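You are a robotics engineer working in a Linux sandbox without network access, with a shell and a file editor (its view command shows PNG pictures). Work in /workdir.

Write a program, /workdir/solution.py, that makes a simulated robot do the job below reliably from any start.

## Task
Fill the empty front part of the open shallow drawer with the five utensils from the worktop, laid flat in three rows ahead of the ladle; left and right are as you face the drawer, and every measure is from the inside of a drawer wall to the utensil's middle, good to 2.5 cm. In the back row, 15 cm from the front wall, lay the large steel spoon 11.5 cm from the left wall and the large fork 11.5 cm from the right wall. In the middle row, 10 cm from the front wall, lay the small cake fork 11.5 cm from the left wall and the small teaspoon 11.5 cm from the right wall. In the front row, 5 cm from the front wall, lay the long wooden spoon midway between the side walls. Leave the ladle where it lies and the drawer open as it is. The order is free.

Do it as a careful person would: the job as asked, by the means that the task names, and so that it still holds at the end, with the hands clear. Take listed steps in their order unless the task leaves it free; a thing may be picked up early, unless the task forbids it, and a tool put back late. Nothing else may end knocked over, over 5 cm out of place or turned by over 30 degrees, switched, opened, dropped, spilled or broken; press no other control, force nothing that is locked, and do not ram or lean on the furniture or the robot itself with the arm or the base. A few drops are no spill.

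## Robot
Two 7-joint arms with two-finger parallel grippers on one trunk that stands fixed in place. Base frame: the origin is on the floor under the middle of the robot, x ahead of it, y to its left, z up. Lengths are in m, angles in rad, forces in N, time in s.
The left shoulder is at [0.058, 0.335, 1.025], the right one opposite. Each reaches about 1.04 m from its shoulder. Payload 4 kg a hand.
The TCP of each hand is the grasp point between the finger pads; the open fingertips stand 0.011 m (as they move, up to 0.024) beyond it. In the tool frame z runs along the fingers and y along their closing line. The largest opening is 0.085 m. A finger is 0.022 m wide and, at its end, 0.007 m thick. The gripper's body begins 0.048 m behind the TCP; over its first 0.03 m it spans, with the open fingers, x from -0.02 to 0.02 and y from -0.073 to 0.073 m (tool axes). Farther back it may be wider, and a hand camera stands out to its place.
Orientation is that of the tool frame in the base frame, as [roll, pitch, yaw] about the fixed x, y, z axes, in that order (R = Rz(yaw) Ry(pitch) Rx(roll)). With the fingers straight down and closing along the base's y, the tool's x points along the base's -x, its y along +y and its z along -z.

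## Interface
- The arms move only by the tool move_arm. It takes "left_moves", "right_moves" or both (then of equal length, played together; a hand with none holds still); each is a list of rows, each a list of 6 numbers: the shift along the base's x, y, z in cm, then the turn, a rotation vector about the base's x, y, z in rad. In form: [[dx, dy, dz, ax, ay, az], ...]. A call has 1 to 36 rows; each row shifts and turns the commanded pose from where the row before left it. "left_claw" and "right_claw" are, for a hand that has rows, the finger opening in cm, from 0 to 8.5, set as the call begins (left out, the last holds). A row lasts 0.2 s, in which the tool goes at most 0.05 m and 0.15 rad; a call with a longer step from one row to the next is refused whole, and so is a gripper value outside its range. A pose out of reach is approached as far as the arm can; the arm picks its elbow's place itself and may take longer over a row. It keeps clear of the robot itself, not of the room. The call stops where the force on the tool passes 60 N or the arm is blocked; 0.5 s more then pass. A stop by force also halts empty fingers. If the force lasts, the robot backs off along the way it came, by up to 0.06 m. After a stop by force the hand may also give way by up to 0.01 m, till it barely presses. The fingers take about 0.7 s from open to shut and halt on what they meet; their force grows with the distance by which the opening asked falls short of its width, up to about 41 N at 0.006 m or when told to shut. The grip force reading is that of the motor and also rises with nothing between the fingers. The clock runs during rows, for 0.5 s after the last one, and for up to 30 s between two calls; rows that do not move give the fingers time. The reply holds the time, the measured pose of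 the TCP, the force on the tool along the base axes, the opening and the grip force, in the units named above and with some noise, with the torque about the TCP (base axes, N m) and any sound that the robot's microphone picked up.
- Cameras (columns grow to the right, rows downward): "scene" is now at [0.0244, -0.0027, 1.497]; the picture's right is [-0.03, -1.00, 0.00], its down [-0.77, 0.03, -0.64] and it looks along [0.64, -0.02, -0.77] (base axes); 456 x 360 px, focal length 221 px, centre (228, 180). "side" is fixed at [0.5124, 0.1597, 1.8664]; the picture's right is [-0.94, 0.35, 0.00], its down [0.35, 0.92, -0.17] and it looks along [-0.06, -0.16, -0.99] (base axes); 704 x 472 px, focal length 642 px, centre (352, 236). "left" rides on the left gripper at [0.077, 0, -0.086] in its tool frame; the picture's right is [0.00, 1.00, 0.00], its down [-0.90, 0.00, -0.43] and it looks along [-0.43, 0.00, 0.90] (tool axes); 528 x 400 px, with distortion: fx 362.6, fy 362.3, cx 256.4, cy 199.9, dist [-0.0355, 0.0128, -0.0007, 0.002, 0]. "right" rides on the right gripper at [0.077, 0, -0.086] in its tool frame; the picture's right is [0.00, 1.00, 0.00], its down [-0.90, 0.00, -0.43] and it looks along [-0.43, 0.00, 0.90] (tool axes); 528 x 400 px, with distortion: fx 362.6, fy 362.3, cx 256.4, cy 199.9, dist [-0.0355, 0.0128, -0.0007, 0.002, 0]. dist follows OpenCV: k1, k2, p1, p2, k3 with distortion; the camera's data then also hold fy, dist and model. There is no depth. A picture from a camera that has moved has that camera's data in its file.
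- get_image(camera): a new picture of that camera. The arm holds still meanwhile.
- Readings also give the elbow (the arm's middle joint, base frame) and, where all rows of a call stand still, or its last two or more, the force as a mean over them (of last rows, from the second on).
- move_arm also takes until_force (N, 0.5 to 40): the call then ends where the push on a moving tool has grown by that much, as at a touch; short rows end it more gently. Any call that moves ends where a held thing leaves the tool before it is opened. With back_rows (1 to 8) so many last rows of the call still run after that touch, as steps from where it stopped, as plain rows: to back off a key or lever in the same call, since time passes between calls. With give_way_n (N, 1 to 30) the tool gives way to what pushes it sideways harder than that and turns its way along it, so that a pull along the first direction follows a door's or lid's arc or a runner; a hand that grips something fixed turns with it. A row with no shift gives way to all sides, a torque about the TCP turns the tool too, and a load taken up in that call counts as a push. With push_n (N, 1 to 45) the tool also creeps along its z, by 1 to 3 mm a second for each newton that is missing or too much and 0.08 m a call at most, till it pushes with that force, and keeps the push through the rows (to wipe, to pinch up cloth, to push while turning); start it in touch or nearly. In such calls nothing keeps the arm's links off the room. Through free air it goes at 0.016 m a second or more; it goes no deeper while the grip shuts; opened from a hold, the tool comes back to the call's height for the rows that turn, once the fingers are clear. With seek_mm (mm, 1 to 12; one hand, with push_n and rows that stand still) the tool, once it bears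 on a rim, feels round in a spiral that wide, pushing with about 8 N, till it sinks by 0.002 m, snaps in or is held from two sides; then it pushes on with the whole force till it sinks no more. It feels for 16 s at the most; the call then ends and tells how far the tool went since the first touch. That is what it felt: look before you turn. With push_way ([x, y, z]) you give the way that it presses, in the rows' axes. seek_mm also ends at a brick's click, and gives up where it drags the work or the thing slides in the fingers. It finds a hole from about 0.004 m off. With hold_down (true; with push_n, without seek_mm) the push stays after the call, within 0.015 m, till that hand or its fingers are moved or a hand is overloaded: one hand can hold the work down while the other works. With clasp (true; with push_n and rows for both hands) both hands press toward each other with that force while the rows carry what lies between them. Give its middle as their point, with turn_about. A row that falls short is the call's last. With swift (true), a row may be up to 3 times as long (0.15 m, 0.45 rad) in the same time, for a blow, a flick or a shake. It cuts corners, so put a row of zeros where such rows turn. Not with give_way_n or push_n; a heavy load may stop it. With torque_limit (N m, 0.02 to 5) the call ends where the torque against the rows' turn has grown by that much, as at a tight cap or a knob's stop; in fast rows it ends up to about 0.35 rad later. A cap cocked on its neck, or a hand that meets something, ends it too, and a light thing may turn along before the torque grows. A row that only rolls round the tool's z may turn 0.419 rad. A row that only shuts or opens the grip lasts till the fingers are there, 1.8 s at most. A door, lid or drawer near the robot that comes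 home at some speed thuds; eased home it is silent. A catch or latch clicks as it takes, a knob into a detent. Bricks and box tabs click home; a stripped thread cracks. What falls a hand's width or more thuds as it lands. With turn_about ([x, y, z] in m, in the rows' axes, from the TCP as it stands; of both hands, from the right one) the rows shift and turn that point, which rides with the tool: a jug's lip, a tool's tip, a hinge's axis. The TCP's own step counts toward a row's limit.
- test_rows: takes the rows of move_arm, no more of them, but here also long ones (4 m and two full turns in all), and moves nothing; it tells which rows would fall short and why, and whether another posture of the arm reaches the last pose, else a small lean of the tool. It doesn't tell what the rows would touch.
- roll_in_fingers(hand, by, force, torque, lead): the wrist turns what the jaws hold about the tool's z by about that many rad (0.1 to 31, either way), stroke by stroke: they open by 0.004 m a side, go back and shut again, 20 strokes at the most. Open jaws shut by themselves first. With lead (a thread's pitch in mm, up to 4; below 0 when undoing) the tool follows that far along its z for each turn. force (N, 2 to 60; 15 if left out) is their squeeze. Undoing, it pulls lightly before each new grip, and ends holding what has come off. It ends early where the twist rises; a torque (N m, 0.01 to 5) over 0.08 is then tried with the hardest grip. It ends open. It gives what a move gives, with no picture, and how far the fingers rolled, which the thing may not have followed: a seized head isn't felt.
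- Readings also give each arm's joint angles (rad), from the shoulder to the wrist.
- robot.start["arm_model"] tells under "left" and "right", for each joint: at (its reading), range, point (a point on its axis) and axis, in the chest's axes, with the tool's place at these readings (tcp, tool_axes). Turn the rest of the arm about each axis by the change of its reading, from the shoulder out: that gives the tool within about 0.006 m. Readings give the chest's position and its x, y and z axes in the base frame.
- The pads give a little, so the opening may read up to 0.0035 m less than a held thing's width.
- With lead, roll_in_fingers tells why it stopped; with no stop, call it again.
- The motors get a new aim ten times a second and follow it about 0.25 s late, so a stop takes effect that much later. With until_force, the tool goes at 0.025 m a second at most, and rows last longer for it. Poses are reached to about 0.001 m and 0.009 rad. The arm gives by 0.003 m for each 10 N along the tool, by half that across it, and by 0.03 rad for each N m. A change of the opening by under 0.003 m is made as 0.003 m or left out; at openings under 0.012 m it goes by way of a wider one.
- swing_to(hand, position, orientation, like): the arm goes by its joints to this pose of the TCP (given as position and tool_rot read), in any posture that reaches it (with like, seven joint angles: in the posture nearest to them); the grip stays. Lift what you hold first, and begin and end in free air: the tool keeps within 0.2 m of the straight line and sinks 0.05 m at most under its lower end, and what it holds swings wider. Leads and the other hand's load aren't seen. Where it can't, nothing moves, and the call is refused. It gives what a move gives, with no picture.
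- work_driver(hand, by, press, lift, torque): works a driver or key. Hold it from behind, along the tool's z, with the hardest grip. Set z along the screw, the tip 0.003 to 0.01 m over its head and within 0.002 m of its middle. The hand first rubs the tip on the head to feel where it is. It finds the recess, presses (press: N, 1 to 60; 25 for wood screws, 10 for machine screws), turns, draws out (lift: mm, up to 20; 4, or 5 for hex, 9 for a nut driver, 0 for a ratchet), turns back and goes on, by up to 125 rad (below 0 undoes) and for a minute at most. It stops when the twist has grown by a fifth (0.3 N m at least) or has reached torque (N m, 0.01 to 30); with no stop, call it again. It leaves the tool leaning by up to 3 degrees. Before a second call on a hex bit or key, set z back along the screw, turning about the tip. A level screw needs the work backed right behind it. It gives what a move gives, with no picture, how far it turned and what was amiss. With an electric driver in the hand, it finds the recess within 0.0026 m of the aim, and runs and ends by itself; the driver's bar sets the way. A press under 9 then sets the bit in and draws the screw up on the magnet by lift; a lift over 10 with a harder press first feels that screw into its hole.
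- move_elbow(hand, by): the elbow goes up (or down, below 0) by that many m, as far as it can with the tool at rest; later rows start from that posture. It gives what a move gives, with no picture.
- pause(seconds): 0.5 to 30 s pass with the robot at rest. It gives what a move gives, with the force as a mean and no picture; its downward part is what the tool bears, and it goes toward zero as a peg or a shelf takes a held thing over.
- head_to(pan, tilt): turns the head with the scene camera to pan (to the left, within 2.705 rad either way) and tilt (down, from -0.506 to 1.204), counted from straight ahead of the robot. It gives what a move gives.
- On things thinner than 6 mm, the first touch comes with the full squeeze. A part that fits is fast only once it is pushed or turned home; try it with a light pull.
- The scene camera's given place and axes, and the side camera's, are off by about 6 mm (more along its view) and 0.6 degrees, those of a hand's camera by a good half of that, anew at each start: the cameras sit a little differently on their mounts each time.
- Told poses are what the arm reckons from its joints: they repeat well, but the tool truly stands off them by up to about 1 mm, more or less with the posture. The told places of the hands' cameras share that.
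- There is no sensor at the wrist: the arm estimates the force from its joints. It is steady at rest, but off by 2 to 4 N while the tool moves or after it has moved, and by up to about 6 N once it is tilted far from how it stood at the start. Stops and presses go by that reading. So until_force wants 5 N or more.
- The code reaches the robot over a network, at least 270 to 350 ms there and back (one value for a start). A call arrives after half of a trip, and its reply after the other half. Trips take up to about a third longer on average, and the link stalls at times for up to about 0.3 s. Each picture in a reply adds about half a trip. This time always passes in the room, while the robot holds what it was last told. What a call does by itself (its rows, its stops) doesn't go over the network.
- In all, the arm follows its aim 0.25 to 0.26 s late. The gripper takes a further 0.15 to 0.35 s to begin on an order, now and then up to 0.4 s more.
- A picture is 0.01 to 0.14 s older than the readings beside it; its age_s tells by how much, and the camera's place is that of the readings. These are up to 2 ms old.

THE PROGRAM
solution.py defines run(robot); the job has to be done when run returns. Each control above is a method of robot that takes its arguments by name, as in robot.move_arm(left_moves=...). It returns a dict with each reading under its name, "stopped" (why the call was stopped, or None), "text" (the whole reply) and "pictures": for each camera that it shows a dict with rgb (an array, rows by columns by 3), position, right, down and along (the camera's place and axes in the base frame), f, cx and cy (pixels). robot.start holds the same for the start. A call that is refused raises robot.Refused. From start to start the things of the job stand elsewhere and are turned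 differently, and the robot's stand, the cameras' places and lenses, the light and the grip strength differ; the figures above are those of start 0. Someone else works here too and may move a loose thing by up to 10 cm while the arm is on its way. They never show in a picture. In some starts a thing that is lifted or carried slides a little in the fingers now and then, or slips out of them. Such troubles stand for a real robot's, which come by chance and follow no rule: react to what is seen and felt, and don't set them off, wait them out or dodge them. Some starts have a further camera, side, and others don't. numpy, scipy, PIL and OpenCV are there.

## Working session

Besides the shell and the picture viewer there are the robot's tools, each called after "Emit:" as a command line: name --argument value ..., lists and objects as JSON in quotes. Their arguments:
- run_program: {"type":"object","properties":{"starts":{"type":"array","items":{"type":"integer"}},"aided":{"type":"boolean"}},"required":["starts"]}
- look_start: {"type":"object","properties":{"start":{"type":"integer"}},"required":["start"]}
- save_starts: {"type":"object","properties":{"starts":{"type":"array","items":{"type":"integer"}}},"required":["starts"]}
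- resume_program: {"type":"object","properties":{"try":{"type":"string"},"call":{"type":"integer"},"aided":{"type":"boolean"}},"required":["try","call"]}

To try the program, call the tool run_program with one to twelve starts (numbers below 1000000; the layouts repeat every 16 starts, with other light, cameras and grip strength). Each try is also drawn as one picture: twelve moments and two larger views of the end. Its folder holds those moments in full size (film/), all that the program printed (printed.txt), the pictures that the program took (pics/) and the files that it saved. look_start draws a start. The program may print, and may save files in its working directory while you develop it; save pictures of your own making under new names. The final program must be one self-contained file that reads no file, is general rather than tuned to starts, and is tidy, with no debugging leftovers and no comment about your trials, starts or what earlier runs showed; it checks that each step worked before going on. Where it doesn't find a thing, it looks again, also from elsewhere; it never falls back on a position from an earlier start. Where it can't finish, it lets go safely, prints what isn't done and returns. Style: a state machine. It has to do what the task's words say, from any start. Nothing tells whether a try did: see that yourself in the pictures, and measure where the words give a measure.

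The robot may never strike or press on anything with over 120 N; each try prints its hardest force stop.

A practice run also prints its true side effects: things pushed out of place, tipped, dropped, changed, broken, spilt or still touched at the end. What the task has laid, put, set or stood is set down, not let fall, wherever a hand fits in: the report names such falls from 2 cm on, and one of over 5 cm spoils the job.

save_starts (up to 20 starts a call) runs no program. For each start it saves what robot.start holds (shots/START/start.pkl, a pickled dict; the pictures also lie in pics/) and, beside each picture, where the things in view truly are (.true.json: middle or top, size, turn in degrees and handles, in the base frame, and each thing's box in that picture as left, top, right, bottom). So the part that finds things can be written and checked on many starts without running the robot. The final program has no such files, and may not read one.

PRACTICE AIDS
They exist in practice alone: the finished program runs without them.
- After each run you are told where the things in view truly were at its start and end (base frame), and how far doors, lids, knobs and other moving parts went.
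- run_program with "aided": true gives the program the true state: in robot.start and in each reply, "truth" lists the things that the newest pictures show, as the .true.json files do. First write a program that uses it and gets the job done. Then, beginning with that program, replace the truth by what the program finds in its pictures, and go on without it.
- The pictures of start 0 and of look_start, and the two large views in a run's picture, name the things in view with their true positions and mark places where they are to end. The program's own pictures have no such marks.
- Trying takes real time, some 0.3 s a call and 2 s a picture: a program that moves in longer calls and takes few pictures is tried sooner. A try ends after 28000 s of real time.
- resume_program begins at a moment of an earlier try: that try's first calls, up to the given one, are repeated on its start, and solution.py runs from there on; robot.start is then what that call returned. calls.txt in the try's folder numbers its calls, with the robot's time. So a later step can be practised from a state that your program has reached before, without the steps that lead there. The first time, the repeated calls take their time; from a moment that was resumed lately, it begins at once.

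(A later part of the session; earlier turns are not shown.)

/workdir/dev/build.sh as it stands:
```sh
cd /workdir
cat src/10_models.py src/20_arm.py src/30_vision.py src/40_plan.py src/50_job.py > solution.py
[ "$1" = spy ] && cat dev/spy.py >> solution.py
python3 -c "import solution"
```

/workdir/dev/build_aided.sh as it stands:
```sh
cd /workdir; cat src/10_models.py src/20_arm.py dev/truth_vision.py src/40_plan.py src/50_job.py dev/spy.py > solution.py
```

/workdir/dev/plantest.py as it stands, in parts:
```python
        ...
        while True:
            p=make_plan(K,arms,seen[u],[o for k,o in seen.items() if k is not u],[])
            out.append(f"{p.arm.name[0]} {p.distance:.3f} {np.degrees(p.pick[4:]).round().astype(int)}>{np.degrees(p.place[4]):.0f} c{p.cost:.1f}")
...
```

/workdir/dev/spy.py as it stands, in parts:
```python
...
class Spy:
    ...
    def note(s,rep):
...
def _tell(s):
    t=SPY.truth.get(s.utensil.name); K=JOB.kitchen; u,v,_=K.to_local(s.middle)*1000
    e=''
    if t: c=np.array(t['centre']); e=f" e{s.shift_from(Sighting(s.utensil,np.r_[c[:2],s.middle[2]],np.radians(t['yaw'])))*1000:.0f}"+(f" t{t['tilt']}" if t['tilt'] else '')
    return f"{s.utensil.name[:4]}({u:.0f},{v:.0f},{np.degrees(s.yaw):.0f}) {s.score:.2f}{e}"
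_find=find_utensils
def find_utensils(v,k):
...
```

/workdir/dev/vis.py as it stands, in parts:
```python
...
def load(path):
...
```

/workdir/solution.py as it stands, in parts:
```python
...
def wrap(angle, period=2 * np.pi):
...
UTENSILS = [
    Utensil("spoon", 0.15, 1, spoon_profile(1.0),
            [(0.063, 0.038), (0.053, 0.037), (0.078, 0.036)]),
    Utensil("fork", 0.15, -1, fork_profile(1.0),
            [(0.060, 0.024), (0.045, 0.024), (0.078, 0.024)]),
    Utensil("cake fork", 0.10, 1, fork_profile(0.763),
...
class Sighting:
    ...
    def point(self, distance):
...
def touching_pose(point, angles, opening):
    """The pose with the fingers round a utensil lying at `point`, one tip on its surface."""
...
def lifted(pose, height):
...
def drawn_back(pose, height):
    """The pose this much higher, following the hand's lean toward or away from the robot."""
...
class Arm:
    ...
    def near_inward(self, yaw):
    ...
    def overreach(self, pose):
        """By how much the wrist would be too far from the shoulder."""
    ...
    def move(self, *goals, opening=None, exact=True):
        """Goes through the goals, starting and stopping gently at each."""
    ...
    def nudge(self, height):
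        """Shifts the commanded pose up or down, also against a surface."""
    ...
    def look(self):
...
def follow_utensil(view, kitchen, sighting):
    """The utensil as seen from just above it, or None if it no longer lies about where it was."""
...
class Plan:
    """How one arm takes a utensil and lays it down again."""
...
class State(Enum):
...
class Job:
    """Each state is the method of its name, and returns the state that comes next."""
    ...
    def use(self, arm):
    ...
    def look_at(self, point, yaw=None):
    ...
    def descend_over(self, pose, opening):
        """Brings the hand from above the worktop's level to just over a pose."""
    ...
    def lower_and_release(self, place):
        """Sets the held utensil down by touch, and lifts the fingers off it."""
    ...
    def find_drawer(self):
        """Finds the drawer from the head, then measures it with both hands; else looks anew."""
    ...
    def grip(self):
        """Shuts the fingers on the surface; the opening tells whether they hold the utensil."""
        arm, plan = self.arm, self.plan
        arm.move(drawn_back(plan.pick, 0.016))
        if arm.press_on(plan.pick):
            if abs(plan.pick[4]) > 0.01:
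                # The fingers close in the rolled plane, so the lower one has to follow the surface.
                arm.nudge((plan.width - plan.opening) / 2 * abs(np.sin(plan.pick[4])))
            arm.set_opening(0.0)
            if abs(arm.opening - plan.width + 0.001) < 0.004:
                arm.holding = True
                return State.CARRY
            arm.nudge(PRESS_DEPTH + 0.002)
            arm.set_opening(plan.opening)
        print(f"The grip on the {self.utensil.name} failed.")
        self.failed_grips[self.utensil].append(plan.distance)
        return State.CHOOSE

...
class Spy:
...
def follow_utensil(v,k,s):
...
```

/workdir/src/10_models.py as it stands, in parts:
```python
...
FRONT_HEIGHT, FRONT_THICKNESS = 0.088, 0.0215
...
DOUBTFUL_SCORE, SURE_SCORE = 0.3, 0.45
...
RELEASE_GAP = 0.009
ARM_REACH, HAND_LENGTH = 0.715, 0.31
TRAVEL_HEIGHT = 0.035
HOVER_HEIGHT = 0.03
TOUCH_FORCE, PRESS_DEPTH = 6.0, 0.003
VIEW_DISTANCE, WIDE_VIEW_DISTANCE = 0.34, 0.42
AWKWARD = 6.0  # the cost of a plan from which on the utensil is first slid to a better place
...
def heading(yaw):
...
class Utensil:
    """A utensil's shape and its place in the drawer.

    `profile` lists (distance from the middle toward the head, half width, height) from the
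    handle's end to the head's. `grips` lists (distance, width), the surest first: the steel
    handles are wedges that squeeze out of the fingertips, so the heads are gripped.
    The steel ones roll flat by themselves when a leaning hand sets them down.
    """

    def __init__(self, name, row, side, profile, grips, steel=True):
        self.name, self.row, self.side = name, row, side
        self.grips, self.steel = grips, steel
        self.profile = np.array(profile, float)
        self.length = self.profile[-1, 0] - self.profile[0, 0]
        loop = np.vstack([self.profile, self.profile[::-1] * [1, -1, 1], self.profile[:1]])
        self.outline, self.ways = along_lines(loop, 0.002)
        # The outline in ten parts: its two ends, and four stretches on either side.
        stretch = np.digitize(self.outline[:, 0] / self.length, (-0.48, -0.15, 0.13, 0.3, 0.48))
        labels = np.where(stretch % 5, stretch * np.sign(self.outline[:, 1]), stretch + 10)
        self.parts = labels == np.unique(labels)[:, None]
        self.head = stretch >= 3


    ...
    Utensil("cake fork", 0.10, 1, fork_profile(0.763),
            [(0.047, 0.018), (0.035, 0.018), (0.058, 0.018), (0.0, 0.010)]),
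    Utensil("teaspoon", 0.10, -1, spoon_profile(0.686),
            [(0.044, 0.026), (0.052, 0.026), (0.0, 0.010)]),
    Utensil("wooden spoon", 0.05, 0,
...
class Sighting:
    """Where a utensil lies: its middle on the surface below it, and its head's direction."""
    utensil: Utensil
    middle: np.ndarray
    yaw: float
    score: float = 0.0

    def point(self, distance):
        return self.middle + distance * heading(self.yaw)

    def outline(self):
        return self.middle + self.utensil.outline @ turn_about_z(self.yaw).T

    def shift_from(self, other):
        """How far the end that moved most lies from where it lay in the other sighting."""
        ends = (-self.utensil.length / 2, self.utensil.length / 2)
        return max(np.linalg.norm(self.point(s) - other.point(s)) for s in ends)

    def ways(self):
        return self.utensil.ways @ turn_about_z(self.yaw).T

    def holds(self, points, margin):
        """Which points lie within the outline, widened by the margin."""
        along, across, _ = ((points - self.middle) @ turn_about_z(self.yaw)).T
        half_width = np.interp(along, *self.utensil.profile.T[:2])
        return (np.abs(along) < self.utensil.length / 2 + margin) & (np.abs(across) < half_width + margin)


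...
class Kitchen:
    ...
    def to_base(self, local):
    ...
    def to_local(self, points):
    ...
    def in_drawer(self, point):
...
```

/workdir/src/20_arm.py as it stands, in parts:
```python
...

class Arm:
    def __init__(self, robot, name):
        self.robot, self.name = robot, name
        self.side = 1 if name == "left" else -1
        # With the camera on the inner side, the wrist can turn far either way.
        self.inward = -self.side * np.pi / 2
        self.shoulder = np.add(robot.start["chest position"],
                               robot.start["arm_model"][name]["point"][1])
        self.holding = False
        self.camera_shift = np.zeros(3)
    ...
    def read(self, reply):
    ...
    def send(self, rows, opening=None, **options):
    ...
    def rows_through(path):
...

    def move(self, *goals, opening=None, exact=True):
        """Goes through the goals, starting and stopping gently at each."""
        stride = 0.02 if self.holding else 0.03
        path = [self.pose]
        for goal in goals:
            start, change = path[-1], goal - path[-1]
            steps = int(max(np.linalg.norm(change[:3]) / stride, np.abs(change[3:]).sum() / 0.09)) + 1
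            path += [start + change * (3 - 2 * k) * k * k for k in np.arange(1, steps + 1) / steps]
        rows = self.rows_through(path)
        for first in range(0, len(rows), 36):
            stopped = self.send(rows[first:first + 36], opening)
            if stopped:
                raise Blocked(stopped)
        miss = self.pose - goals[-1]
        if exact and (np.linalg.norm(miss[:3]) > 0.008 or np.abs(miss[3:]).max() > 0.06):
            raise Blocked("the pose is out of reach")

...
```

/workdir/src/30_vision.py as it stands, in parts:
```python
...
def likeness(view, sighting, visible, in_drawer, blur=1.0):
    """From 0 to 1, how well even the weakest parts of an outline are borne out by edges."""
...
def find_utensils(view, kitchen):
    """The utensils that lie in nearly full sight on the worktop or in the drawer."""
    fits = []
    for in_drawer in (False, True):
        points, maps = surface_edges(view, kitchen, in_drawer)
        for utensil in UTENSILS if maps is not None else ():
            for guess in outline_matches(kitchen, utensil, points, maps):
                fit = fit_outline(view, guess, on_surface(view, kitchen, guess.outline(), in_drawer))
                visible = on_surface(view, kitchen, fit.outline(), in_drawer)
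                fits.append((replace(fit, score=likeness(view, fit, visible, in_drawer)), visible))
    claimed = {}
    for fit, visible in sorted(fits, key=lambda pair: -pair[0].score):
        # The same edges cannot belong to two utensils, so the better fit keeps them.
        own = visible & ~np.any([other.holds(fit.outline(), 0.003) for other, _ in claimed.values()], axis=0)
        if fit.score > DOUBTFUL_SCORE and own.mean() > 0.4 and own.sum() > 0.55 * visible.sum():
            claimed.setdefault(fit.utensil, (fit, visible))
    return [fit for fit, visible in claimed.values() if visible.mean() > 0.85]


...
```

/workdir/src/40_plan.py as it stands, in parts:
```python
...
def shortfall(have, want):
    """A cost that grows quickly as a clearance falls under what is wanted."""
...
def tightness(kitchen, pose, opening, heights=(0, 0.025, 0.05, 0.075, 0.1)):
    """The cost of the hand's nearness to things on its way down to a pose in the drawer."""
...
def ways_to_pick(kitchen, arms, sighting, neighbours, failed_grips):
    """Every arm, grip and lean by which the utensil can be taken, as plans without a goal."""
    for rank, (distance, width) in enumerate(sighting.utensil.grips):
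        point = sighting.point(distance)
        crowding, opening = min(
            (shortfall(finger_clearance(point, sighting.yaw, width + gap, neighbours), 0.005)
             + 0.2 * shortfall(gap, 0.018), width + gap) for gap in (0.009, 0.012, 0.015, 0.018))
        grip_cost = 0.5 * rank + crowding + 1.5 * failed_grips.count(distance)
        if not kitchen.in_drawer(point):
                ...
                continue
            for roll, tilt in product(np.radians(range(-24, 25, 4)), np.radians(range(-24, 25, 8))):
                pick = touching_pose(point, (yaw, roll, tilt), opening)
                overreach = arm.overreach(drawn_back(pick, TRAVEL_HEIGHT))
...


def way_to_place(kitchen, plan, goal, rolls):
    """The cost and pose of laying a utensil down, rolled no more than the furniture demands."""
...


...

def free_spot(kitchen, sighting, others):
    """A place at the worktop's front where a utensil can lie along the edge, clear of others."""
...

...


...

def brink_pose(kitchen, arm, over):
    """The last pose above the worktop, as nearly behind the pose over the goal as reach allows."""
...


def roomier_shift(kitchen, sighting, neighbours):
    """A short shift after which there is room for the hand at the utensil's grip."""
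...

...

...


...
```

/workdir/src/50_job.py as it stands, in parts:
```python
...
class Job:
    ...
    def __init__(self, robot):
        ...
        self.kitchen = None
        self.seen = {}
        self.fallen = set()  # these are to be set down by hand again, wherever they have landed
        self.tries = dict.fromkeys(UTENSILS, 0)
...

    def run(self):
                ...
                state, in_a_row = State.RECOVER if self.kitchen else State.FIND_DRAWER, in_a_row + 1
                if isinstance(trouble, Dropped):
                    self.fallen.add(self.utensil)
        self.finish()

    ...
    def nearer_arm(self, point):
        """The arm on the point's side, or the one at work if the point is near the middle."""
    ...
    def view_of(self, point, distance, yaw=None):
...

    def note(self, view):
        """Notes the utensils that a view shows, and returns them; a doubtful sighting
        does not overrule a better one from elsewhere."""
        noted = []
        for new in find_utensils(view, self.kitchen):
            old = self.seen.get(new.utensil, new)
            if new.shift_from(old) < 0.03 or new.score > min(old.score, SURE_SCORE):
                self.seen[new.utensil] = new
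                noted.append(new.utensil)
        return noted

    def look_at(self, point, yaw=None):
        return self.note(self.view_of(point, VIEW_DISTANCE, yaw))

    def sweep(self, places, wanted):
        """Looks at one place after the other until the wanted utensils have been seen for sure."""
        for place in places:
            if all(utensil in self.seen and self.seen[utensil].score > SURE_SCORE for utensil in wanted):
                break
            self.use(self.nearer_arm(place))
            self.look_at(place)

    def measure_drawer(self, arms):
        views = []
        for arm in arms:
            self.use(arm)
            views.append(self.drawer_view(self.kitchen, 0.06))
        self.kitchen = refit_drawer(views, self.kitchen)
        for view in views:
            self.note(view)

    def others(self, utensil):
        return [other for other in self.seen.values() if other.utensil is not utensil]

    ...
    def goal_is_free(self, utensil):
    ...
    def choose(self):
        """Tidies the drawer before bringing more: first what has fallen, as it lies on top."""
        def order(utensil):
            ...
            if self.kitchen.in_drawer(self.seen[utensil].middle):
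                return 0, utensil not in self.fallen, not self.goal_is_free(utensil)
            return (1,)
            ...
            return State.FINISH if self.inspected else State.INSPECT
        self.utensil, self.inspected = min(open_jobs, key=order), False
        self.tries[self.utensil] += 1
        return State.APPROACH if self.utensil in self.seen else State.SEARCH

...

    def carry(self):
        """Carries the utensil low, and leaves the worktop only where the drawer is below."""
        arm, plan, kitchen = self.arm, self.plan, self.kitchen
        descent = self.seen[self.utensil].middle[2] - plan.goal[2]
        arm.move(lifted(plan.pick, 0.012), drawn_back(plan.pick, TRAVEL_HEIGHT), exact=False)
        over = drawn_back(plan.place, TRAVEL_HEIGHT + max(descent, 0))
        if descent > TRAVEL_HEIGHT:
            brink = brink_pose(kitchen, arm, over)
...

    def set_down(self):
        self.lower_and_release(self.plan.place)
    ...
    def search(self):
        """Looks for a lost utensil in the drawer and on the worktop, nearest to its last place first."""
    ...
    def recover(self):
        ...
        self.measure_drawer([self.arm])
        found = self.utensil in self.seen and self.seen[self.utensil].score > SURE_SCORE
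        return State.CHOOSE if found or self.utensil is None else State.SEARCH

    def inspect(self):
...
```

```bash
cd /workdir; cat dev/mont.py; python3 - <<'E'
import pickle,cv2,numpy as np
L=pickle.load(open('runs/015_start16/log.pkl','rb'))
ims=[]
for i in (2,5,6,11,13,15,18,19,52):
    im=cv2.imdecode(L[i][2]['png'],1)[...,::-1].copy(); cv2.putText(im,str(i),(5,25),0,0.9,(0,0,255),2); ims.append(cv2.resize(im,None,fx=.75,fy=.75))
cv2.imwrite('/tmp/m.png',np.vstack([np.hstack(ims[i:i+3]) for i in (0,3,6)]))
E
```

```text
import cv2,sys,numpy as np
def mont(ims,cols,out,size=None,labels=None):
    if size: ims=[cv2.resize(i,size,interpolation=cv2.INTER_AREA if size[0]<i.shape[1] else cv2.INTER_CUBIC) for i in ims]
    h=max(i.shape[0] for i in ims); w=max(i.shape[1] for i in ims)
    rows=(len(ims)+cols-1)//cols; M=np.zeros((rows*h,cols*w,3),np.uint8)
    for k,i in enumerate(ims):
        if i.ndim==2: i=np.dstack([i]*3)
        i=np.ascontiguousarray(i).copy()
        if labels: cv2.putText(i,str(labels[k]),(4,16),0,0.5,(255,255,0),1)
        M[k//cols*h:k//cols*h+i.shape[0],k%cols*w:k%cols*w+i.shape[1]]=i
    cv2.imwrite(out,M[...,::-1])
if __name__=='__main__':
    out,cols,scale=sys.argv[1],int(sys.argv[2]),float(sys.argv[3])
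    ims=[cv2.imread(f)[...,::-1] for f in sys.argv[4:]]
    ims=[cv2.resize(i,None,fx=scale,fy=scale,interpolation=cv2.INTER_AREA if scale<1 else cv2.INTER_CUBIC) for i in ims]
    mont(ims,cols,out,labels=[f.split('/')[-1][:-4] for f in sys.argv[4:]])
```

View /tmp/m.png

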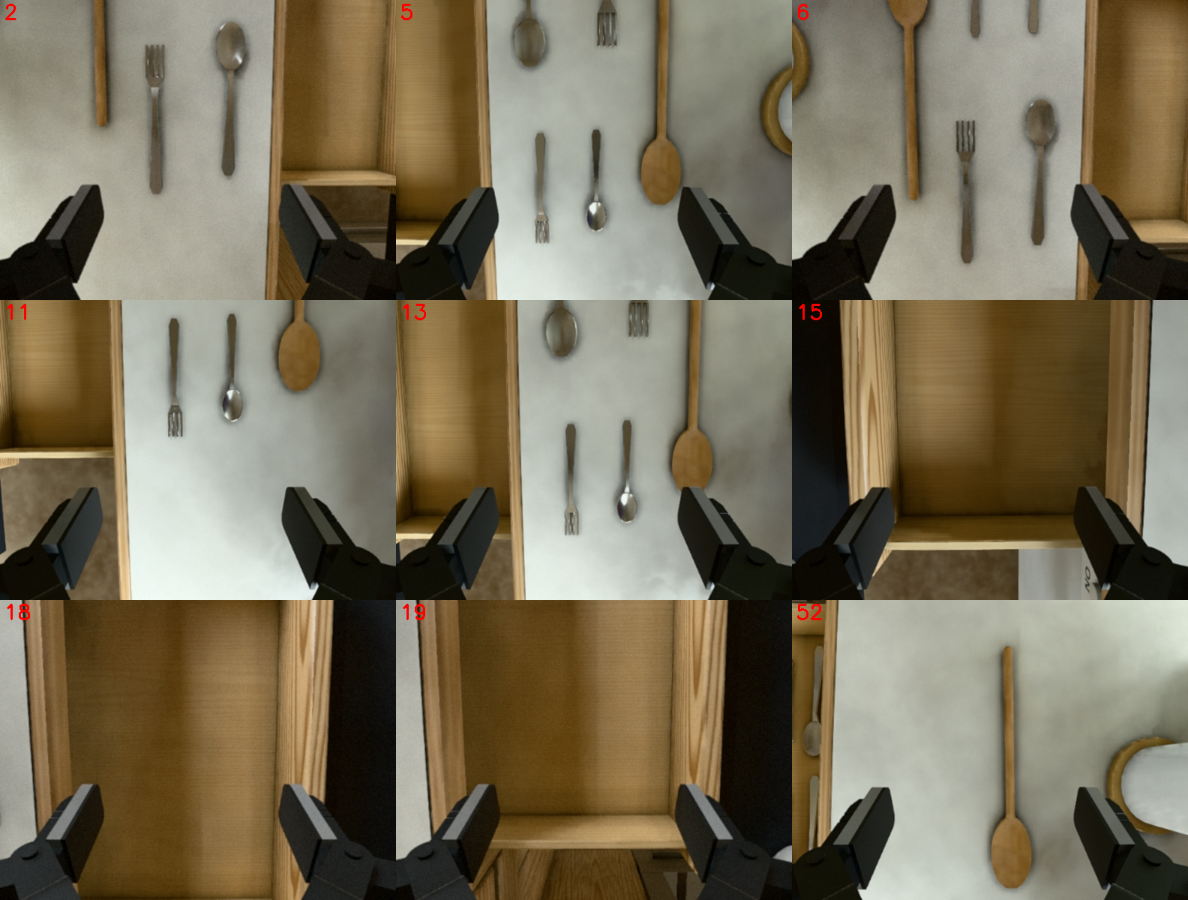

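```bash
cd /workdir; cat > dev/leantest.py <<'E'

def run(robot):
    global SPY,JOB
    SPY=Spy(robot); JOB=J=Job(SPY)
    J.find_drawer()
    out=[]
    try:
        for u in UTENSILS[:4]:
            if u not in J.seen: continue
            J.utensil=u; line=u.name+':'
            for roll,tilt in ((4,0),(8,0),(-8,0),(12,0),(0,16),(4,8)):
                try:
                    s=J.seen[u]; arm=J.arms[0] if s.middle[1]>J.kitchen.y else J.arms[1]; J.use(arm)
                    if u not in J.look_at(s.middle): line+=' lost'; break
                    s=J.seen[u]; d,w=u.grips[0]; yaw=arm.near_inward(s.yaw)
                    if abs(yaw-arm.inward)>1.7: yaw=arm.near_inward(s.yaw+np.pi)
                    ang=(yaw,np.radians(roll),np.radians(tilt)); op=w+0.012
                    pick=touching_pose(s.point(d),ang,op)
                    if arm.overreach(drawn_back(pick,0.035))>0.01: line+=f' {roll},{tilt}:far'; continue
                    J.descend_over(pick,op)
                    n=follow_utensil(arm.look(),J.kitchen,s) or s
                    pick=touching_pose(n.point(d),(yaw+wrap(n.yaw-s.yaw),*ang[1:]),op)
                    J.plan=Plan(arm,d,w,op,False,pick,0,s.middle,pick)
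                    line+=f' {roll},{tilt}:'
                    if J.grip() is not State.CARRY: line+='miss'; continue
                    w0=arm.opening; arm.move(lifted(pick,0.025),exact=False); arm.nudge(0.0); line+=f'{w0*1000:.0f}/{arm.opening*1000:.0f}'
                    J.lower_and_release(pick)
                except J.troubles as e:
                    line+='X'+type(e).__name__; J.arm.holding=False
            print(line)
    finally:
        open('notes.txt','w').write('\n'.join(NOTES)+'\n')
E
sh dev/build.sh spy; cat dev/leantest.py >> solution.py; sed -i 's/^        print(f"The grip on the {self.utensil.name} failed.")//' solution.py
```

```text
(no output)
```

Emit:
run_program --starts '[0,2]' --aided true

```text
start 0: the program ran to its end; ended at 548 s after 333 calls; force stops 0; side effects: none; picture: runs/019_start0/film.png
truly, at the start (base frame, m): spoon middle [0.549, 0.116, 0.905], turned -90.0 degrees; pan unit drawer top [0.493, 0.001, 0.764], turned -90.0 degrees; fork middle [0.643, 0.142, 0.905], turned -90.0 degrees; cake fork middle [0.559, -0.132, 0.905], turned -90.0 degrees; teaspoon middle [0.63, -0.121, 0.905], turned -90.0 degrees; wooden spoon middle [0.71, 0.0, 0.908], turned -90.0 degrees; dishwasher power button middle [0.494, -0.303, 0.818], slid to -0.0 (shut 0.0, open 0.004); utensil drawer middle [0.45, 0.001, 0.784], slid to 0.26 (shut 0.0, open 0.384)
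truly, at the end (base frame, m): spoon middle [0.568, 0.113, 0.905], turned -75.0 degrees; pan unit drawer top [0.493, 0.001, 0.764], turned -90.0 degrees; fork middle [0.662, 0.141, 0.905], turned -82.0 degrees; cake fork middle [0.562, -0.135, 0.905], turned -96.0 degrees; teaspoon middle [0.632, -0.117, 0.905], turned -91.0 degrees; wooden spoon middle [0.71, 0.0, 0.908], turned -90.0 degrees; kitchen roll stand middle [0.9, -0.03, 1.072], turned -90.0 degrees; utensil drawer middle [0.45, 0.001, 0.784], slid to 0.26 (shut 0.0, open 0.384); kitchen roll middle [0.9, -0.03, 1.026], turned -90.0 degrees; dishwasher dial middle [0.485, -0.402, 0.818], turned to 0.0 degrees (shut 0.0, open 120.0); cooker oven dial middle [0.122, 0.582, 0.842], turned to -0.0 degrees (shut 0.0, open 260.0); vacuum jug middle [0.9, -0.422, 1.008], turned -90.0 degrees; pot holder middle [1.038, -0.2, 1.143], its own corners [[1.04, -0.2, 1.03], [1.039, -0.313, 1.143], [1.038, -0.2, 1.256], [1.034, -0.087, 1.143]], 11% lying open
truly, parts that move: dishwasher power button slides from 0 (shut) to 4 (open) mm: -0 at the start, -0 to -0 on the way, -0 at the end; utensil drawer slides from 0 (shut) to 384 (open) mm: 260 at the start, 260 to 260 on the way, 260 at the end; dishwasher dial turns from 0 (shut) to 120 (open) degrees: 0 at the start, 0 to 0 on the way, 0 at the end; cooker oven dial turns from 0 (shut) to 260 (open) degrees: -0 at the start, -0 to -0 on the way, -0 at the end; foil drawer slides from 0 (shut) to 384 (open) mm: 0 at the start, 0 to 0 on the way, 0 at the end
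spoon: 4,0:38/38 8,0:miss -8,0:miss 12,0:miss 0,16:38/38 4,8:miss
fork: 4,0:miss 8,0:miss -8,0:miss 12,0:miss 0,16:24/24 4,8:miss
cake fork: 4,0:miss 8,0:miss -8,0:miss 12,0:miss 0,16:XDropped 4,8:18/18
teaspoon: 4,0:26/26 8,0:miss -8,0:miss 12,0:miss 0,16:26/26 4,8:26/26

start 2: the program ran to its end; ended at 330 s after 192 calls; force stops 0; side effects: none; picture: runs/019_start2/film.png
truly, at the start (base frame, m): spoon middle [0.555, 0.256, 0.905], turned -90.0 degrees; pan unit drawer top [0.493, 0.001, 0.764], turned -90.0 degrees; fork middle [0.653, 0.213, 0.905], turned -90.0 degrees; cake fork middle [0.559, -0.037, 0.905], turned -90.0 degrees; teaspoon middle [0.648, -0.063, 0.905], turned -90.0 degrees; wooden spoon middle [0.716, 0.066, 0.908], turned -90.0 degrees; utensil drawer middle [0.45, 0.001, 0.784], slid to 0.26 (shut 0.0, open 0.384); dishwasher power button middle [0.494, -0.303, 0.818], slid to -0.0 (shut 0.0, open 0.004)
truly, at the end (base frame, m): spoon middle [0.52, 0.172, 0.905], turned -82.0 degrees; pan unit drawer top [0.493, 0.001, 0.764], turned -90.0 degrees; fork middle [0.685, 0.216, 0.905], turned -83.0 degrees; cake fork middle [0.559, -0.037, 0.905], turned -90.0 degrees; teaspoon middle [0.646, -0.062, 0.905], turned -86.0 degrees; wooden spoon middle [0.716, 0.066, 0.908], turned -90.0 degrees; kitchen roll stand middle [0.9, -0.03, 1.072], turned -90.0 degrees; kitchen roll middle [0.9, -0.03, 1.026], turned -90.0 degrees; utensil drawer middle [0.45, 0.001, 0.784], slid to 0.26 (shut 0.0, open 0.384); cooker oven dial middle [0.122, 0.582, 0.842], turned to -0.0 degrees (shut 0.0, open 260.0); vacuum jug middle [0.9, -0.422, 1.008], turned -90.0 degrees; pot holder middle [1.038, -0.2, 1.143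], its own corners [[1.04, -0.2, 1.03], [1.039, -0.313, 1.143], [1.038, -0.2, 1.256], [1.034, -0.087, 1.143]], 11% lying open; vacuum jug stopper middle [0.9, -0.445, 1.128], turned -90.0 degrees
truly, parts that move: utensil drawer slides from 0 (shut) to 384 (open) mm: 260 at the start, 260 to 260 on the way, 260 at the end; dishwasher power button slides from 0 (shut) to 4 (open) mm: -0 at the start, -0 to -0 on the way, -0 at the end; cooker oven dial turns from 0 (shut) to 260 (open) degrees: -0 at the start, -0 to -0 on the way, -0 at the end; cooker front right knob turns from 180 (shut) to 0 (open) degrees: 180 at the start, 180 to 180 on the way, 180 at the end; dishwasher dial turns from 0 (shut) to 120 (open) degrees: 0 at the start, 0 to 0 on the way, 0 at the end; foil drawer slides from 0 (shut) to 384 (open) mm: 0 at the start, 0 to 0 on the way, 0 at the end
spoon: 4,0:miss lost
fork: 4,0:miss 8,0:miss -8,0:miss 12,0:miss 0,16:24/24 4,8:miss
cake fork: lost
teaspoon: 4,0:26/26 8,0:26/26 -8,0:26/26 12,0:far 0,16:26/26 4,8:26/26
```

```bash
cd /workdir; grep -n "pic" runs/019_start2/notes.txt | cut -c1-150 | head -20; ls runs/019_start2/pics | wc -l;  ls runs/019_start2/pics | sed -n '40,60p' | tr '\n' ' '
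```

```text
1:      pic 4: 
2:      pic 4: fork(394,214,-90) 0.70 e2; spoo(296,256,-90) 0.62 e2
3:      pic 4: 
4:      pic 4: teas(389,-62,-89) 0.53 e2
6:      pic 5: spoo(296,256,-90) 0.67 e2; fork(394,216,-90) 0.57 e2; teas(453,151,95) 0.34 e348
8:  67.1 grip:spoon left s=0.063 open=0.050 w=0.0500 pick=[-90.   4.   0.] place=[-90.   4.   0.] cost=0.0 dz=2 STAGE
9:      pic 7: fork(394,216,-90) 0.52 e3
10:      pic 8: fork(395,215,-90) 0.48 e2; spoo(262,172,-83) 0.47 e4
12:  89.3 grip:fork left s=0.06 open=0.036 w=0.0360 pick=[-90.   4.   0.] place=[-90.   4.   0.] cost=0.0 dz=1 STAGE
13:      pic 10: fork(387,217,-90) 0.48 e3; spoo(262,172,-83) 0.46 e4
16: 107.5 grip:fork left s=0.06 open=0.036 w=0.0360 pick=[-91.   8.   0.] place=[-91.   8.   0.] cost=0.0 dz=-1 STAGE
17:      pic 12: fork(397,218,-90) 0.58 e2; spoo(263,172,-83) 0.37 e5
20: 126.0 grip:fork left s=0.06 open=0.036 w=0.0360 pick=[-90.  -8.   0.] place=[-90.  -8.   0.] cost=0.0 dz=1 STAGE
21:      pic 14: fork(406,217,-91) 0.55 e3; spoo(262,172,-83) 0.44 e4
23: 144.9 grip:fork left s=0.06 open=0.036 w=0.0360 pick=[-91.  12.   0.] place=[-91.  12.   0.] cost=0.0 dz=-1 STAGE
24:      pic 16: fork(415,219,-89) 0.47 e2; spoo(262,172,-83) 0.38 e5; cake(459,144,-88) 0.30 e242
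26: 159.0 grip:fork left s=0.06 open=0.036 w=0.0240 pick=[-89.   0.  16.] place=[-89.   0.  16.] cost=0.0 dz=-0 STAGE
27:      pic 18: spoo(263,172,-84) 0.43 e5; fork(415,219,-89) 0.38 e3
30: 187.7 grip:fork left s=0.06 open=0.036 w=0.0360 pick=[-89.   4.   8.] place=[-89.   4.   8.] cost=0.0 dz=5 STAGE
31:      pic 20: fork(427,217,-83) 0.63 e2
72
086_left.png 098_left.json 098_left.png 100_left.json 100_left.png 116_left.json 116_left.png 119_left.json 119_left.png 130_left.json 130_left.png 134_right.json 134_right.png 136_right.json 136_right.png 153_right.json 153_right.png 156_right.json 156_right.png 172_right.json 172_right.png 
```

```bash
cd /workdir; python3 - <<'E'
import pickle,numpy as np,glob
for r in sorted(glob.glob('runs/01[035]*')):
    L=pickle.load(open(f'{r}/log.pkl','rb')); out=[]
    for e in L:
        for t in e[3].get('truth') or []:
            if t['name']=='wooden spoon':
                x=(e[0].split(':')[0][:4] if 'wooden' in e[0] else '-',t['tilt'],round(t['centre'][2],3))
                if not out or out[-1][1:]!=x[1:]: out.append(x)
    g=[l.split('pick=')[1].split('cost')[0] for l in open(r+'/notes.txt') if 'grip:wooden' in l and 'pick=' in l]
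    print(r[5:],out,g[-1:] )
E
```

```text
010_start1 [('-', 0, 0.908), ('held', 0, 0.944), ('held', 0, 0.948), ('held', 0, 0.938), ('chec', 0, 0.908), ('sear', 13, 0.908), ('held', 15, 0.946), ('held', 14, 0.95), ('held', 14, 0.802), ('chec', 0, 0.772)] ['[90. 16.  0.] place=[90. 16.  0.] ']
010_start10 [('-', 0, 0.908), ('held', 1, 0.945), ('held', 0, 0.948), ('held', 0, 0.938), ('chec', 0, 0.908), ('held', 5, 0.946), ('held', 4, 0.949), ('held', 4, 0.802), ('chec', 0, 0.772)] ['[90. 16.  0.] place=[90. 16.  0.] ']
010_start11 [('-', 0, 0.908), ('held', 1, 0.943), ('held', 1, 0.948), ('held', 1, 0.938), ('chec', 0, 0.908), ('held', 3, 0.946), ('held', 3, 0.948), ('held', 3, 0.802), ('chec', 0, 0.772)] ['[90. 16.  0.] place=[90. 16.  0.] ']
010_start4 [('-', 0, 0.908), ('held', 1, 0.945), ('held', 1, 0.948), ('held', 0, 0.938), ('chec', 13, 0.908), ('held', 14, 0.947), ('held', 13, 0.949), ('held', 13, 0.802), ('chec', 0, 0.772)] ['[-90. -16.   8.] place=[-90. -16.   8.] ']
013_start16 [('-', 0, 0.908), ('held', 0, 0.938), ('chec', 0, 0.908), ('held', 8, 0.803), ('chec', 13, 0.772)] ['[90. 16.  0.] place=[90. 16.  0.] ']
013_start18 [('-', 0, 0.908), ('held', 0, 0.938), ('chec', 13, 0.908), ('held', 14, 0.802), ('chec', 13, 0.772)] ['[-90. -16.   0.] place=[-90. -16.   0.] ']
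013_start19 [('-', 0, 0.908), ('held', 2, 0.933), ('chec', 0, 0.908), ('held', 2, 0.803), ('chec', 0, 0.772)] ['[-90. -16.   0.] place=[-90. -16.   0.] ']
013_start21 [('-', 0, 0.908), ('held', 4, 0.939), ('chec', 0, 0.908)] ['[90.  0.  8.] place=[90.  0.  8.] ']
013_start22 [('-', 0, 0.908), ('held', 1, 0.937), ('chec', 13, 0.908), ('held', 19, 0.803), ('chec', 13, 0.772)] ['[-90. -16.   0.] place=[-90. -16.   0.] ']
013_start23 [('-', 0, 0.908), ('held', 1, 0.937), ('chec', 0, 0.908), ('held', 2, 0.802), ('chec', 0, 0.772)] ['[-90. -16.   0.] place=[-90. -16.   0.] ']
013_start24 [('-', 0, 0.908), ('held', 2, 0.937), ('chec', 13, 0.908), ('held', 14, 0.805), ('chec', 0, 0.772)] ['[90. 16.  0.] place=[90. 16.  0.] ']
013_start28 [('-', 0, 0.908), ('held', 2, 0.937), ('chec', 0, 0.908), ('held', 8, 0.803), ('chec', 0, 0.772)] ['[90. 16.  0.] place=[90. 16.  0.] ']
013_start29 [('-', 0, 0.908), ('sear', 13, 0.908), ('held', 10, 0.938), ('chec', 0, 0.908), ('held', 2, 0.803), ('chec', 0, 0.772)] ['[90. 16.  0.] place=[90. 16.  0.] ']
013_start30 [('-', 0, 0.908), ('held', 7, 0.935), ('chec', 0, 0.908), ('held', 2, 0.802), ('chec', 0, 0.772)] ['[90. 16.  0.] place=[90. 16.  0.] ']
015_start16 [('-', 0, 0.908), ('chec', 13, 0.772)] ['[90. 16.  0.] place=[90. 16.  0.] ']
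015_start21 [('-', 0, 0.908), ('chec', 0, 0.772)] ['[-90. -16.   0.] place=[-90. -16.   0.] ']
```

```bash
cd /workdir; cp -r src /tmp/src_015; python3 - <<'E'
import re
def sub(path,a,b):
    s=open(path).read(); assert s.count(a)==1,(path,a,s.count(a)); open(path,'w').write(s.replace(a,b))
M,A,V,P,J=['src/'+f for f in('10_models.py','20_arm.py','30_vision.py','40_plan.py','50_job.py')]
# ---- models
sub(M,"(0.058, 0.018), (0.0, 0.010)]","(0.058, 0.018)]")
sub(M,"(0.052, 0.026), (0.0, 0.010)]","(0.052, 0.026)]")
sub(M,"""    The steel ones roll flat by themselves when a leaning hand sets them down.
""","""    These are too thin for a rolled hand to take, but they settle flat when one sets them down.
""")
sub(M,"""    score: float = 0.0

""","""    score: float = 0.0
    whole: bool = True  # else only a part of it was in sight

""")
sub(M,"TRAVEL_HEIGHT = 0.035\n","ROLLS, TILTS = np.radians(range(-24, 25, 4)), np.radians(range(-24, 25, 8))\nTRAVEL_HEIGHT = 0.035\n")
# ---- arm
sub(A,'''class Arm:
''','''def eased(corners):
    """Poses one row apart through the corners, with a gentle start and stop."""
    changes = np.diff(corners, axis=0)
    rows = np.maximum(np.linalg.norm(changes[:, :3], axis=1) / 0.03, np.abs(changes[:, 3:]).sum(axis=1) / 0.09)
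    at = np.r_[0, np.cumsum(rows)]
    share = np.linspace(0, 1, int(at[-1]) + 2)[1:]
    return [np.array([np.interp(at[-1] * (3 - 2 * k) * k * k, at, column) for column in corners.T])
            for k in share]


class Arm:
''')
sub(A,'''    def move(self, *goals, opening=None, exact=True):
        """Goes through the goals, starting and stopping gently at each."""
        stride = 0.02 if self.holding else 0.03
        path = [self.pose]
        for goal in goals:
            start, change = path[-1], goal - path[-1]
            steps = int(max(np.linalg.norm(change[:3]) / stride, np.abs(change[3:]).sum() / 0.09)) + 1
            path += [start + change * (3 - 2 * k) * k * k for k in np.arange(1, steps + 1) / steps]
''','''    def move(self, *legs, opening=None, exact=True):
        """Goes along the legs, each a pose or a list of poses, and stops at the end of each."""
        path = [self.pose]
        for leg in legs:
            path += eased(np.vstack([path[-1], leg]))
''')
sub(A,"miss = self.pose - goals[-1]","miss = self.pose - path[-1]")
# ---- vision
sub(V,'''    """The utensils that lie in nearly full sight on the worktop or in the drawer."""''','''    """The utensils that a view shows on the worktop or in the drawer."""''')
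sub(V,'''        for utensil in UTENSILS if maps is not None else ():
''','''        if points is None:
            continue
        for utensil in UTENSILS:
''')
sub(V,'''                fits.append((replace(fit, score=likeness(view, fit, visible, in_drawer)), visible))
''','''                score = likeness(view, fit, visible, in_drawer)
                fits.append((replace(fit, score=score, whole=visible.mean() > 0.85), visible))
''')
sub(V,'''        own = visible & ~np.any([other.holds(fit.outline(), 0.003) for other, _ in claimed.values()], axis=0)
''','''        own = visible & ~np.any([other.holds(fit.outline(), 0.003) for other in claimed.values()], axis=0)
''')
sub(V,'''            claimed.setdefault(fit.utensil, (fit, visible))
    return [fit for fit, visible in claimed.values() if visible.mean() > 0.85]
''','''            claimed.setdefault(fit.utensil, fit)
    return list(claimed.values())
''')
# ---- plan
sub(P,'''    for rank, (distance, width) in enumerate(sighting.utensil.grips):
''','''    leans = list(product([0.0], TILTS[1:-1]) if sighting.utensil.steel else product(ROLLS, TILTS))
    for rank, (distance, width) in enumerate(sighting.utensil.grips):
''')
sub(P,"            for roll, tilt in product(np.radians(range(-24, 25, 4)), np.radians(range(-24, 25, 8))):\n","            for roll, tilt in leans:\n")
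s=open(P).read()
a=s.index("def way_to_place"); b=s.index("def free_spot")
s=s[:a]+'''def laying_pose(kitchen, plan, middle, roll):
    """The pose in which the held utensil lies along the rows, with its middle at this point."""
    yaw = plan.arm.inward + kitchen.yaw
    point = middle + heading(yaw) * (-plan.distance if plan.flipped else plan.distance)
    return touching_pose(point, (yaw, roll, plan.pick[5]), plan.width)


def way_to_place(kitchen, plan, goal, rolls):
    """The cost and pose of laying a utensil down, rolled no more than the furniture demands."""
    options = []
    for roll in rolls:
        place = laying_pose(kitchen, plan, goal, roll)
        cost = shortfall(-plan.arm.overreach(place), 0.0) + 2 * abs(roll)
        if kitchen.in_drawer(goal):
            cost += tightness(kitchen, place, plan.width + RELEASE_GAP)
        options.append((cost, place))
    return min(options, key=lambda option: option[0])


def gate_pose(kitchen, plan, utensil):
    """The pose low in the drawer's roomy middle by which a utensil enters or leaves it.

    The utensil is thus never held high over its own place.
    """
    u, v = (0.10, 0.0) if utensil.steel else (0.135, 0.045 * plan.arm.side)
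    return lifted(laying_pose(kitchen, plan, kitchen.to_base([u, v, kitchen.floor]), 0.0), TRAVEL_HEIGHT)


def best_plan(kitchen, picks, sighting, goal):
    best, placings = None, {}
    for plan in picks:
        if best is not None and plan.cost > min(best.cost, AWKWARD):
            break
        rolls = ROLLS if sighting.utensil.steel else [plan.pick[4]]
        key = plan.arm.name, plan.distance, plan.flipped, plan.pick[5], rolls[0]
        if key not in placings:
            placings[key] = way_to_place(kitchen, plan, goal, rolls)
        cost, place = placings[key]
        if kitchen.in_drawer(sighting.middle):
            last = (lifted(place, TRAVEL_HEIGHT) if kitchen.in_drawer(goal)
                    else gate_pose(kitchen, plan, sighting.utensil))
            halfway = (lifted(plan.pick, TRAVEL_HEIGHT) + last) / 2
            cost += 0.6 * max(tightness(kitchen, plan.pick, plan.opening),
                              tightness(kitchen, halfway, plan.width, [0]))
        if best is None or plan.cost + cost < best.cost:
            best = replace(plan, cost=plan.cost + cost, goal=goal, place=place)
    return best


'''+s[b:]
a=s.index("def brink_pose"); b=s.index("def roomier_shift")
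s=s[:a]+'''def route(kitchen, plan, sighting):
    """The poses by which a utensil is carried: low over each surface, and between the two
    only where the drawer is below."""
    end = [drawn_back(plan.place, TRAVEL_HEIGHT)]
    if kitchen.in_drawer(sighting.middle) == kitchen.in_drawer(plan.goal):
        return end
    gate = gate_pose(kitchen, plan, sighting.utensil)
    high = lifted(gate, kitchen.top - kitchen.floor)
    _, v, z = kitchen.to_local(high[:3])
    for shift in np.arange(0, 0.1, 0.01):
        brink = np.r_[kitchen.to_base([kitchen.edge + 0.04, v + shift * plan.arm.side, z]), gate[3:]]
        if plan.arm.overreach(brink) < 0:
            break
    return ([brink, high, gate] if kitchen.in_drawer(plan.goal) else [gate, high, brink]) + end


'''+s[b:]
open(P,'w').write(s)
# ---- job
s=open(J).read()
a=s.index("    def carry(self):"); b=s.index("    def set_down(self):")
s=s[:a]+'''    def carry(self):
        arm, plan = self.arm, self.plan
        arm.move(lifted(plan.pick, 0.012), drawn_back(plan.pick, TRAVEL_HEIGHT), exact=False)
        arm.move(route(self.kitchen, plan, self.seen[self.utensil]))
        return State.SET_DOWN

'''+s[b:]
a=s.index("    def note(self, view):"); b=s.index("    def measure_drawer")
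s=s[:a]+'''    def note(self, view):
        """Notes the utensils that a view shows in full, and returns them; a doubtful sighting
        does not overrule a better one from elsewhere."""
        noted = []
        for new in find_utensils(view, self.kitchen):
            old = self.seen.get(new.utensil, new)
            if not new.whole:
                self.glimpses[new.utensil] = new.middle
            elif new.shift_from(old) < 0.03 or new.score > min(old.score, SURE_SCORE):
                self.seen[new.utensil] = new
                noted.append(new.utensil)
        return noted

    def look_at(self, point, yaw=None):
        return self.note(self.view_of(point, VIEW_DISTANCE, yaw))

    def is_found(self, utensil):
        return utensil in self.seen and self.seen[utensil].score > SURE_SCORE

    def sweep(self, places, wanted):
        """Looks at one place after the other, and in between wherever a part of a wanted
        utensil has shown, until all of them are found."""
        for place in places:
            for utensil in wanted:
                if utensil in self.glimpses and not self.is_found(utensil):
                    self.use(self.nearer_arm(self.glimpses[utensil]))
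                    self.look_at(self.glimpses.pop(utensil))
            if all(map(self.is_found, wanted)):
                break
            self.use(self.nearer_arm(place))
            self.look_at(place)

'''+s[b:]
open(J,'w').write(s)
sub(J,'''        self.seen = {}
''','''        self.seen, self.glimpses = {}, {}
''')
sub(J,'''        found = self.utensil in self.seen and self.seen[self.utensil].score > SURE_SCORE
        return State.CHOOSE if found or self.utensil is None else State.SEARCH
''','''        return State.CHOOSE if self.utensil is None or self.is_found(self.utensil) else State.SEARCH
''')
sub(J,'''                if isinstance(trouble, Dropped):
                    self.fallen.add(self.utensil)
''','''                if isinstance(trouble, Dropped) and self.arm.pose[2] > self.kitchen.floor + FRONT_HEIGHT - 0.02:
                    self.fallen.add(self.utensil)
''')
sub(J,"                return 0, utensil not in self.fallen, not self.goal_is_free(utensil)","                return 0, utensil is not self.utensil, not self.goal_is_free(utensil)")
sub(J,'''        """Tidies the drawer before bringing more: first what has fallen, as it lies on top."""''','''        """Tidies the drawer before bringing more; what was held last lies on top, and goes first."""''')
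sub(J,'''        self.utensil, self.inspected = min(open_jobs, key=order), False
''','''        self.utensil, self.inspected = min(open_jobs, key=order), False
        self.glimpses.clear()
''')
E
cat > dev/chaos.py <<'E'

# ======== practice only: lets go on the way, to rehearse the recovery
CHAOS_RNG=None; CHAOS_DONE=set()
_carry=Job.carry
def carry(self):
    global CHAOS_RNG
    if CHAOS_RNG is None: CHAOS_RNG=np.random.default_rng(int(abs(np.sum(self.robot.start['pictures']['scene']['rgb'],dtype=np.int64)))%2**31+CHAOS_SEED)
    arm,plan,K=self.arm,self.plan,self.kitchen
    if self.utensil in CHAOS_DONE or not K.in_drawer(plan.goal) or K.in_drawer(self.seen[self.utensil].middle) or CHAOS_RNG.random()>CHAOS_P: return _carry(self)
    CHAOS_DONE.add(self.utensil); SPY.tag='chaos:'+self.utensil.name
    arm.move(lifted(plan.pick, 0.012), drawn_back(plan.pick, TRAVEL_HEIGHT), exact=False)
    path=[arm.pose]+eased(np.vstack([arm.pose,route(K,plan,self.seen[self.utensil])]))
    ks=[i for i,p in enumerate(path) if K.to_local(p[:3])[0]<K.edge+0.02 and p[2]>K.floor+0.075]
    k=max(1,int(CHAOS_RNG.choice(ks))-3)
    arm.send(arm.rows_through(path[:k+1])); arm.holding=False
    arm.send(arm.rows_through(path[k:k+5]),arm.opening+0.012)
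    NOTES.append(f'   chaos {SPY.t} {self.utensil.name} {K.to_local(path[k+3][:3]).round(3)}')
    arm.pose[2]+=0.0; self.fallen.add(self.utensil)
    return State.RECOVER
Job.carry=carry
E
sed -i 's/    return f"{s.utensil.name\[:4\]}(/    return ("" if s.whole else "~")+f"{s.utensil.name[:4]}(/' dev/spy.py
cat > dev/build.sh <<'E'
cd /workdir
cat src/10_models.py src/20_arm.py src/30_vision.py src/40_plan.py src/50_job.py > solution.py
[ -n "$1" ] && cat dev/spy.py >> solution.py
[ "$1" = chaos ] && (echo "CHAOS_P=$2; CHAOS_SEED=${3:-0}"; cat dev/chaos.py) >> solution.py
python3 -c "import solution"
E
sh dev/build.sh spy; sed -i 's/if k is not u\],\[\])/if k is not u],[],True)/' dev/plantest.py; python3 dev/plantest.py | cut -c1-190
```

```text
0 l 0.063 [0 0]>8 c0.1 | l 0.060 [0 0]>8 c0.2 | r 0.047 [0 0]>0 c-0.3 | r 0.044 [0 0]>0 c-0.2 | r 0.030 [-4  8]>-4 c0.7 | r 0.030 [16  0]>16 c2.9 0.3
1 l 0.063 [0 0]>8 c0.1 | l 0.060 [0 0]>8 c0.3 | r 0.047 [0 0]>0 c-0.2 | r 0.044 [0 0]>0 c0.1 | r 0.030 [-8  8]>-8 c1.4 | r 0.030 [16  0]>16 c3.0 0.3
2 l 0.063 [0 0]>8 c-0.0 | l 0.060 [0 0]>8 c0.2 | r 0.047 [0 0]>0 c-0.2 | r 0.044 [0 0]>0 c-0.1 | l 0.000 [4 8]>4 c1.2 | l 0.030 [-16   0]>-16 c3.0 0.4
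3 l 0.063 [0 0]>8 c0.0 | l 0.060 [0 0]>8 c0.2 | r 0.047 [0 0]>0 c-0.3 | r 0.044 [0 0]>0 c-0.1 | r 0.030 [-8  8]>-8 c1.3 | l 0.030 [-16   0]>-16 c3.0 0.4
4 l 0.063 [0 0]>8 c0.1 | l 0.060 [0 0]>8 c0.2 | r 0.047 [0 0]>0 c-0.2 | r 0.044 [0 0]>0 c-0.0 | l 0.030 [ 8 16]>8 c2.0 | l 0.030 [-16   0]>-16 c3.1 0.3
5 l 0.063 [0 0]>8 c0.0 | l 0.060 [0 0]>8 c0.2 | r 0.047 [0 0]>0 c-0.3 | r 0.044 [0 0]>0 c-0.2 | r 0.030 [0 8]>0 c0.3 | l 0.030 [-16   0]>-16 c3.0 0.4
6 l 0.063 [0 0]>8 c-0.1 | l 0.060 [0 0]>8 c0.1 | r 0.047 [0 0]>0 c-0.4 | r 0.044 [0 0]>0 c-0.2 | r 0.030 [16 24]>16 c5.9 0.3
7 l 0.063 [0 0]>8 c-0.1 | l 0.060 [0 0]>8 c0.1 | r 0.047 [0 0]>0 c-0.3 | r 0.044 [0 0]>0 c-0.1 | l 0.000 [4 8]>4 c1.3 | l 0.030 [-16   0]>-16 c3.0 0.3
8 l 0.063 [0 0]>8 c0.1 | l 0.060 [0 0]>8 c0.1 | r 0.047 [0 0]>0 c-0.2 | r 0.044 [0 0]>0 c-0.2 | r 0.030 [0 0]>0 c-0.0 | r 0.030 [16  0]>16 c2.9 0.4
9 l 0.078 [0 0]>8 c0.9 | l 0.060 [0 0]>8 c-0.0 | r 0.047 [0 0]>0 c-0.3 | r 0.044 [0 0]>0 c-0.2 | r 0.030 [0 0]>0 c-0.0 | r 0.030 [16  0]>16 c2.9 0.4
10 l 0.063 [0 0]>8 c0.1 | l 0.060 [0 8]>8 c0.6 | r 0.047 [0 0]>0 c-0.2 | r 0.044 [0 0]>0 c-0.1 | r 0.030 [-8  8]>-8 c1.3 | r 0.030 [16  0]>16 c3.0 0.3
11 l 0.063 [0 0]>8 c0.1 | l 0.060 [0 0]>8 c0.2 | r 0.047 [0 0]>0 c-0.3 | r 0.044 [0 0]>0 c1.2 | r 0.030 [0 0]>0 c-0.0 | r 0.030 [16  0]>16 c2.9 0.4
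12 l 0.063 [0 0]>8 c-0.1 | l 0.060 [0 0]>8 c0.1 | r 0.047 [0 0]>0 c-0.4 | r 0.044 [0 0]>0 c-0.2 | r 0.030 [0 0]>0 c0.2 | r 0.030 [16  0]>16 c2.8 0.4
13 l 0.063 [0 0]>8 c0.1 | l 0.060 [0 0]>8 c0.2 | r 0.047 [0 0]>0 c-0.3 | r 0.044 [0 0]>0 c-0.1 | r 0.030 [-8  0]>-8 c1.0 | r 0.030 [16  0]>16 c3.0 0.3
14 l 0.063 [0 0]>8 c-0.1 | l 0.060 [0 0]>8 c0.0 | r 0.047 [0 0]>0 c-0.4 | r 0.044 [0 0]>0 c-0.3 | r 0.030 [0 0]>0 c-0.1 | r 0.030 [16  0]>16 c2.8 0.4
15 l 0.063 [0 0]>8 c0.1 | l 0.060 [0 0]>8 c0.2 | r 0.047 [0 0]>0 c-0.2 | r 0.044 [0 0]>0 c-0.1 | r 0.030 [-8  8]>-8 c1.3 | r 0.030 [16  0]>16 c3.1 0.3
```

```bash
cd /workdir; sh dev/build.sh chaos 0.5; cat > dev/summ.py <<'E'
import sys,re,glob,collections
for r in sorted(glob.glob(f'/workdir/runs/{sys.argv[1]}_*')):
    N=open(r+'/notes.txt').read().split('\n'); out=[]
    for i,l in enumerate(N):
        m=re.match(r'\s*([\d.]+) (\w+):(.*)',l)
        if 'chaos' in l and not m: out.append('\n  DROP'+l.split('[')[1].replace(' 0.',' .').rstrip(']')+':')
        elif 'left the tool' in l: out.append('slip')
        elif l.startswith('   stop'): out.append('STOP')
        elif m:
            st,nm=m[2],m[3][:4]
            if st in('recover','search','slide','check'):
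                pic=next((x for x in N[i-1::-1] if x.startswith('      pic')),''); s=re.search(r'(?<!~)'+nm+r'(\(.*?\)) ([\d.]+)( e\d+)?( t\d+)?',pic)
                out.append({'recover':'R','search':'S','slide':'SLIDE','check':'ok'}[st]+('' if st=='slide' else ' '+nm+((s[1]+(s[4] or '') if st!='check' else '') if s else '?')))
            if st=='grip':
                w=re.search(r'open=([\d.]+) w=([\d.]+)',l)
                if abs(float(w[1])-float(w[2]))<0.003: out.append('MISS '+nm)
                elif 'STAGE' in l and nm!='wood': out.append('stage '+nm)
        elif 'near' in l and 'None' in l: out.append('nearNone')
    print(r.split('/')[-1],' '.join(out))
E
```

```text
(no output)
```

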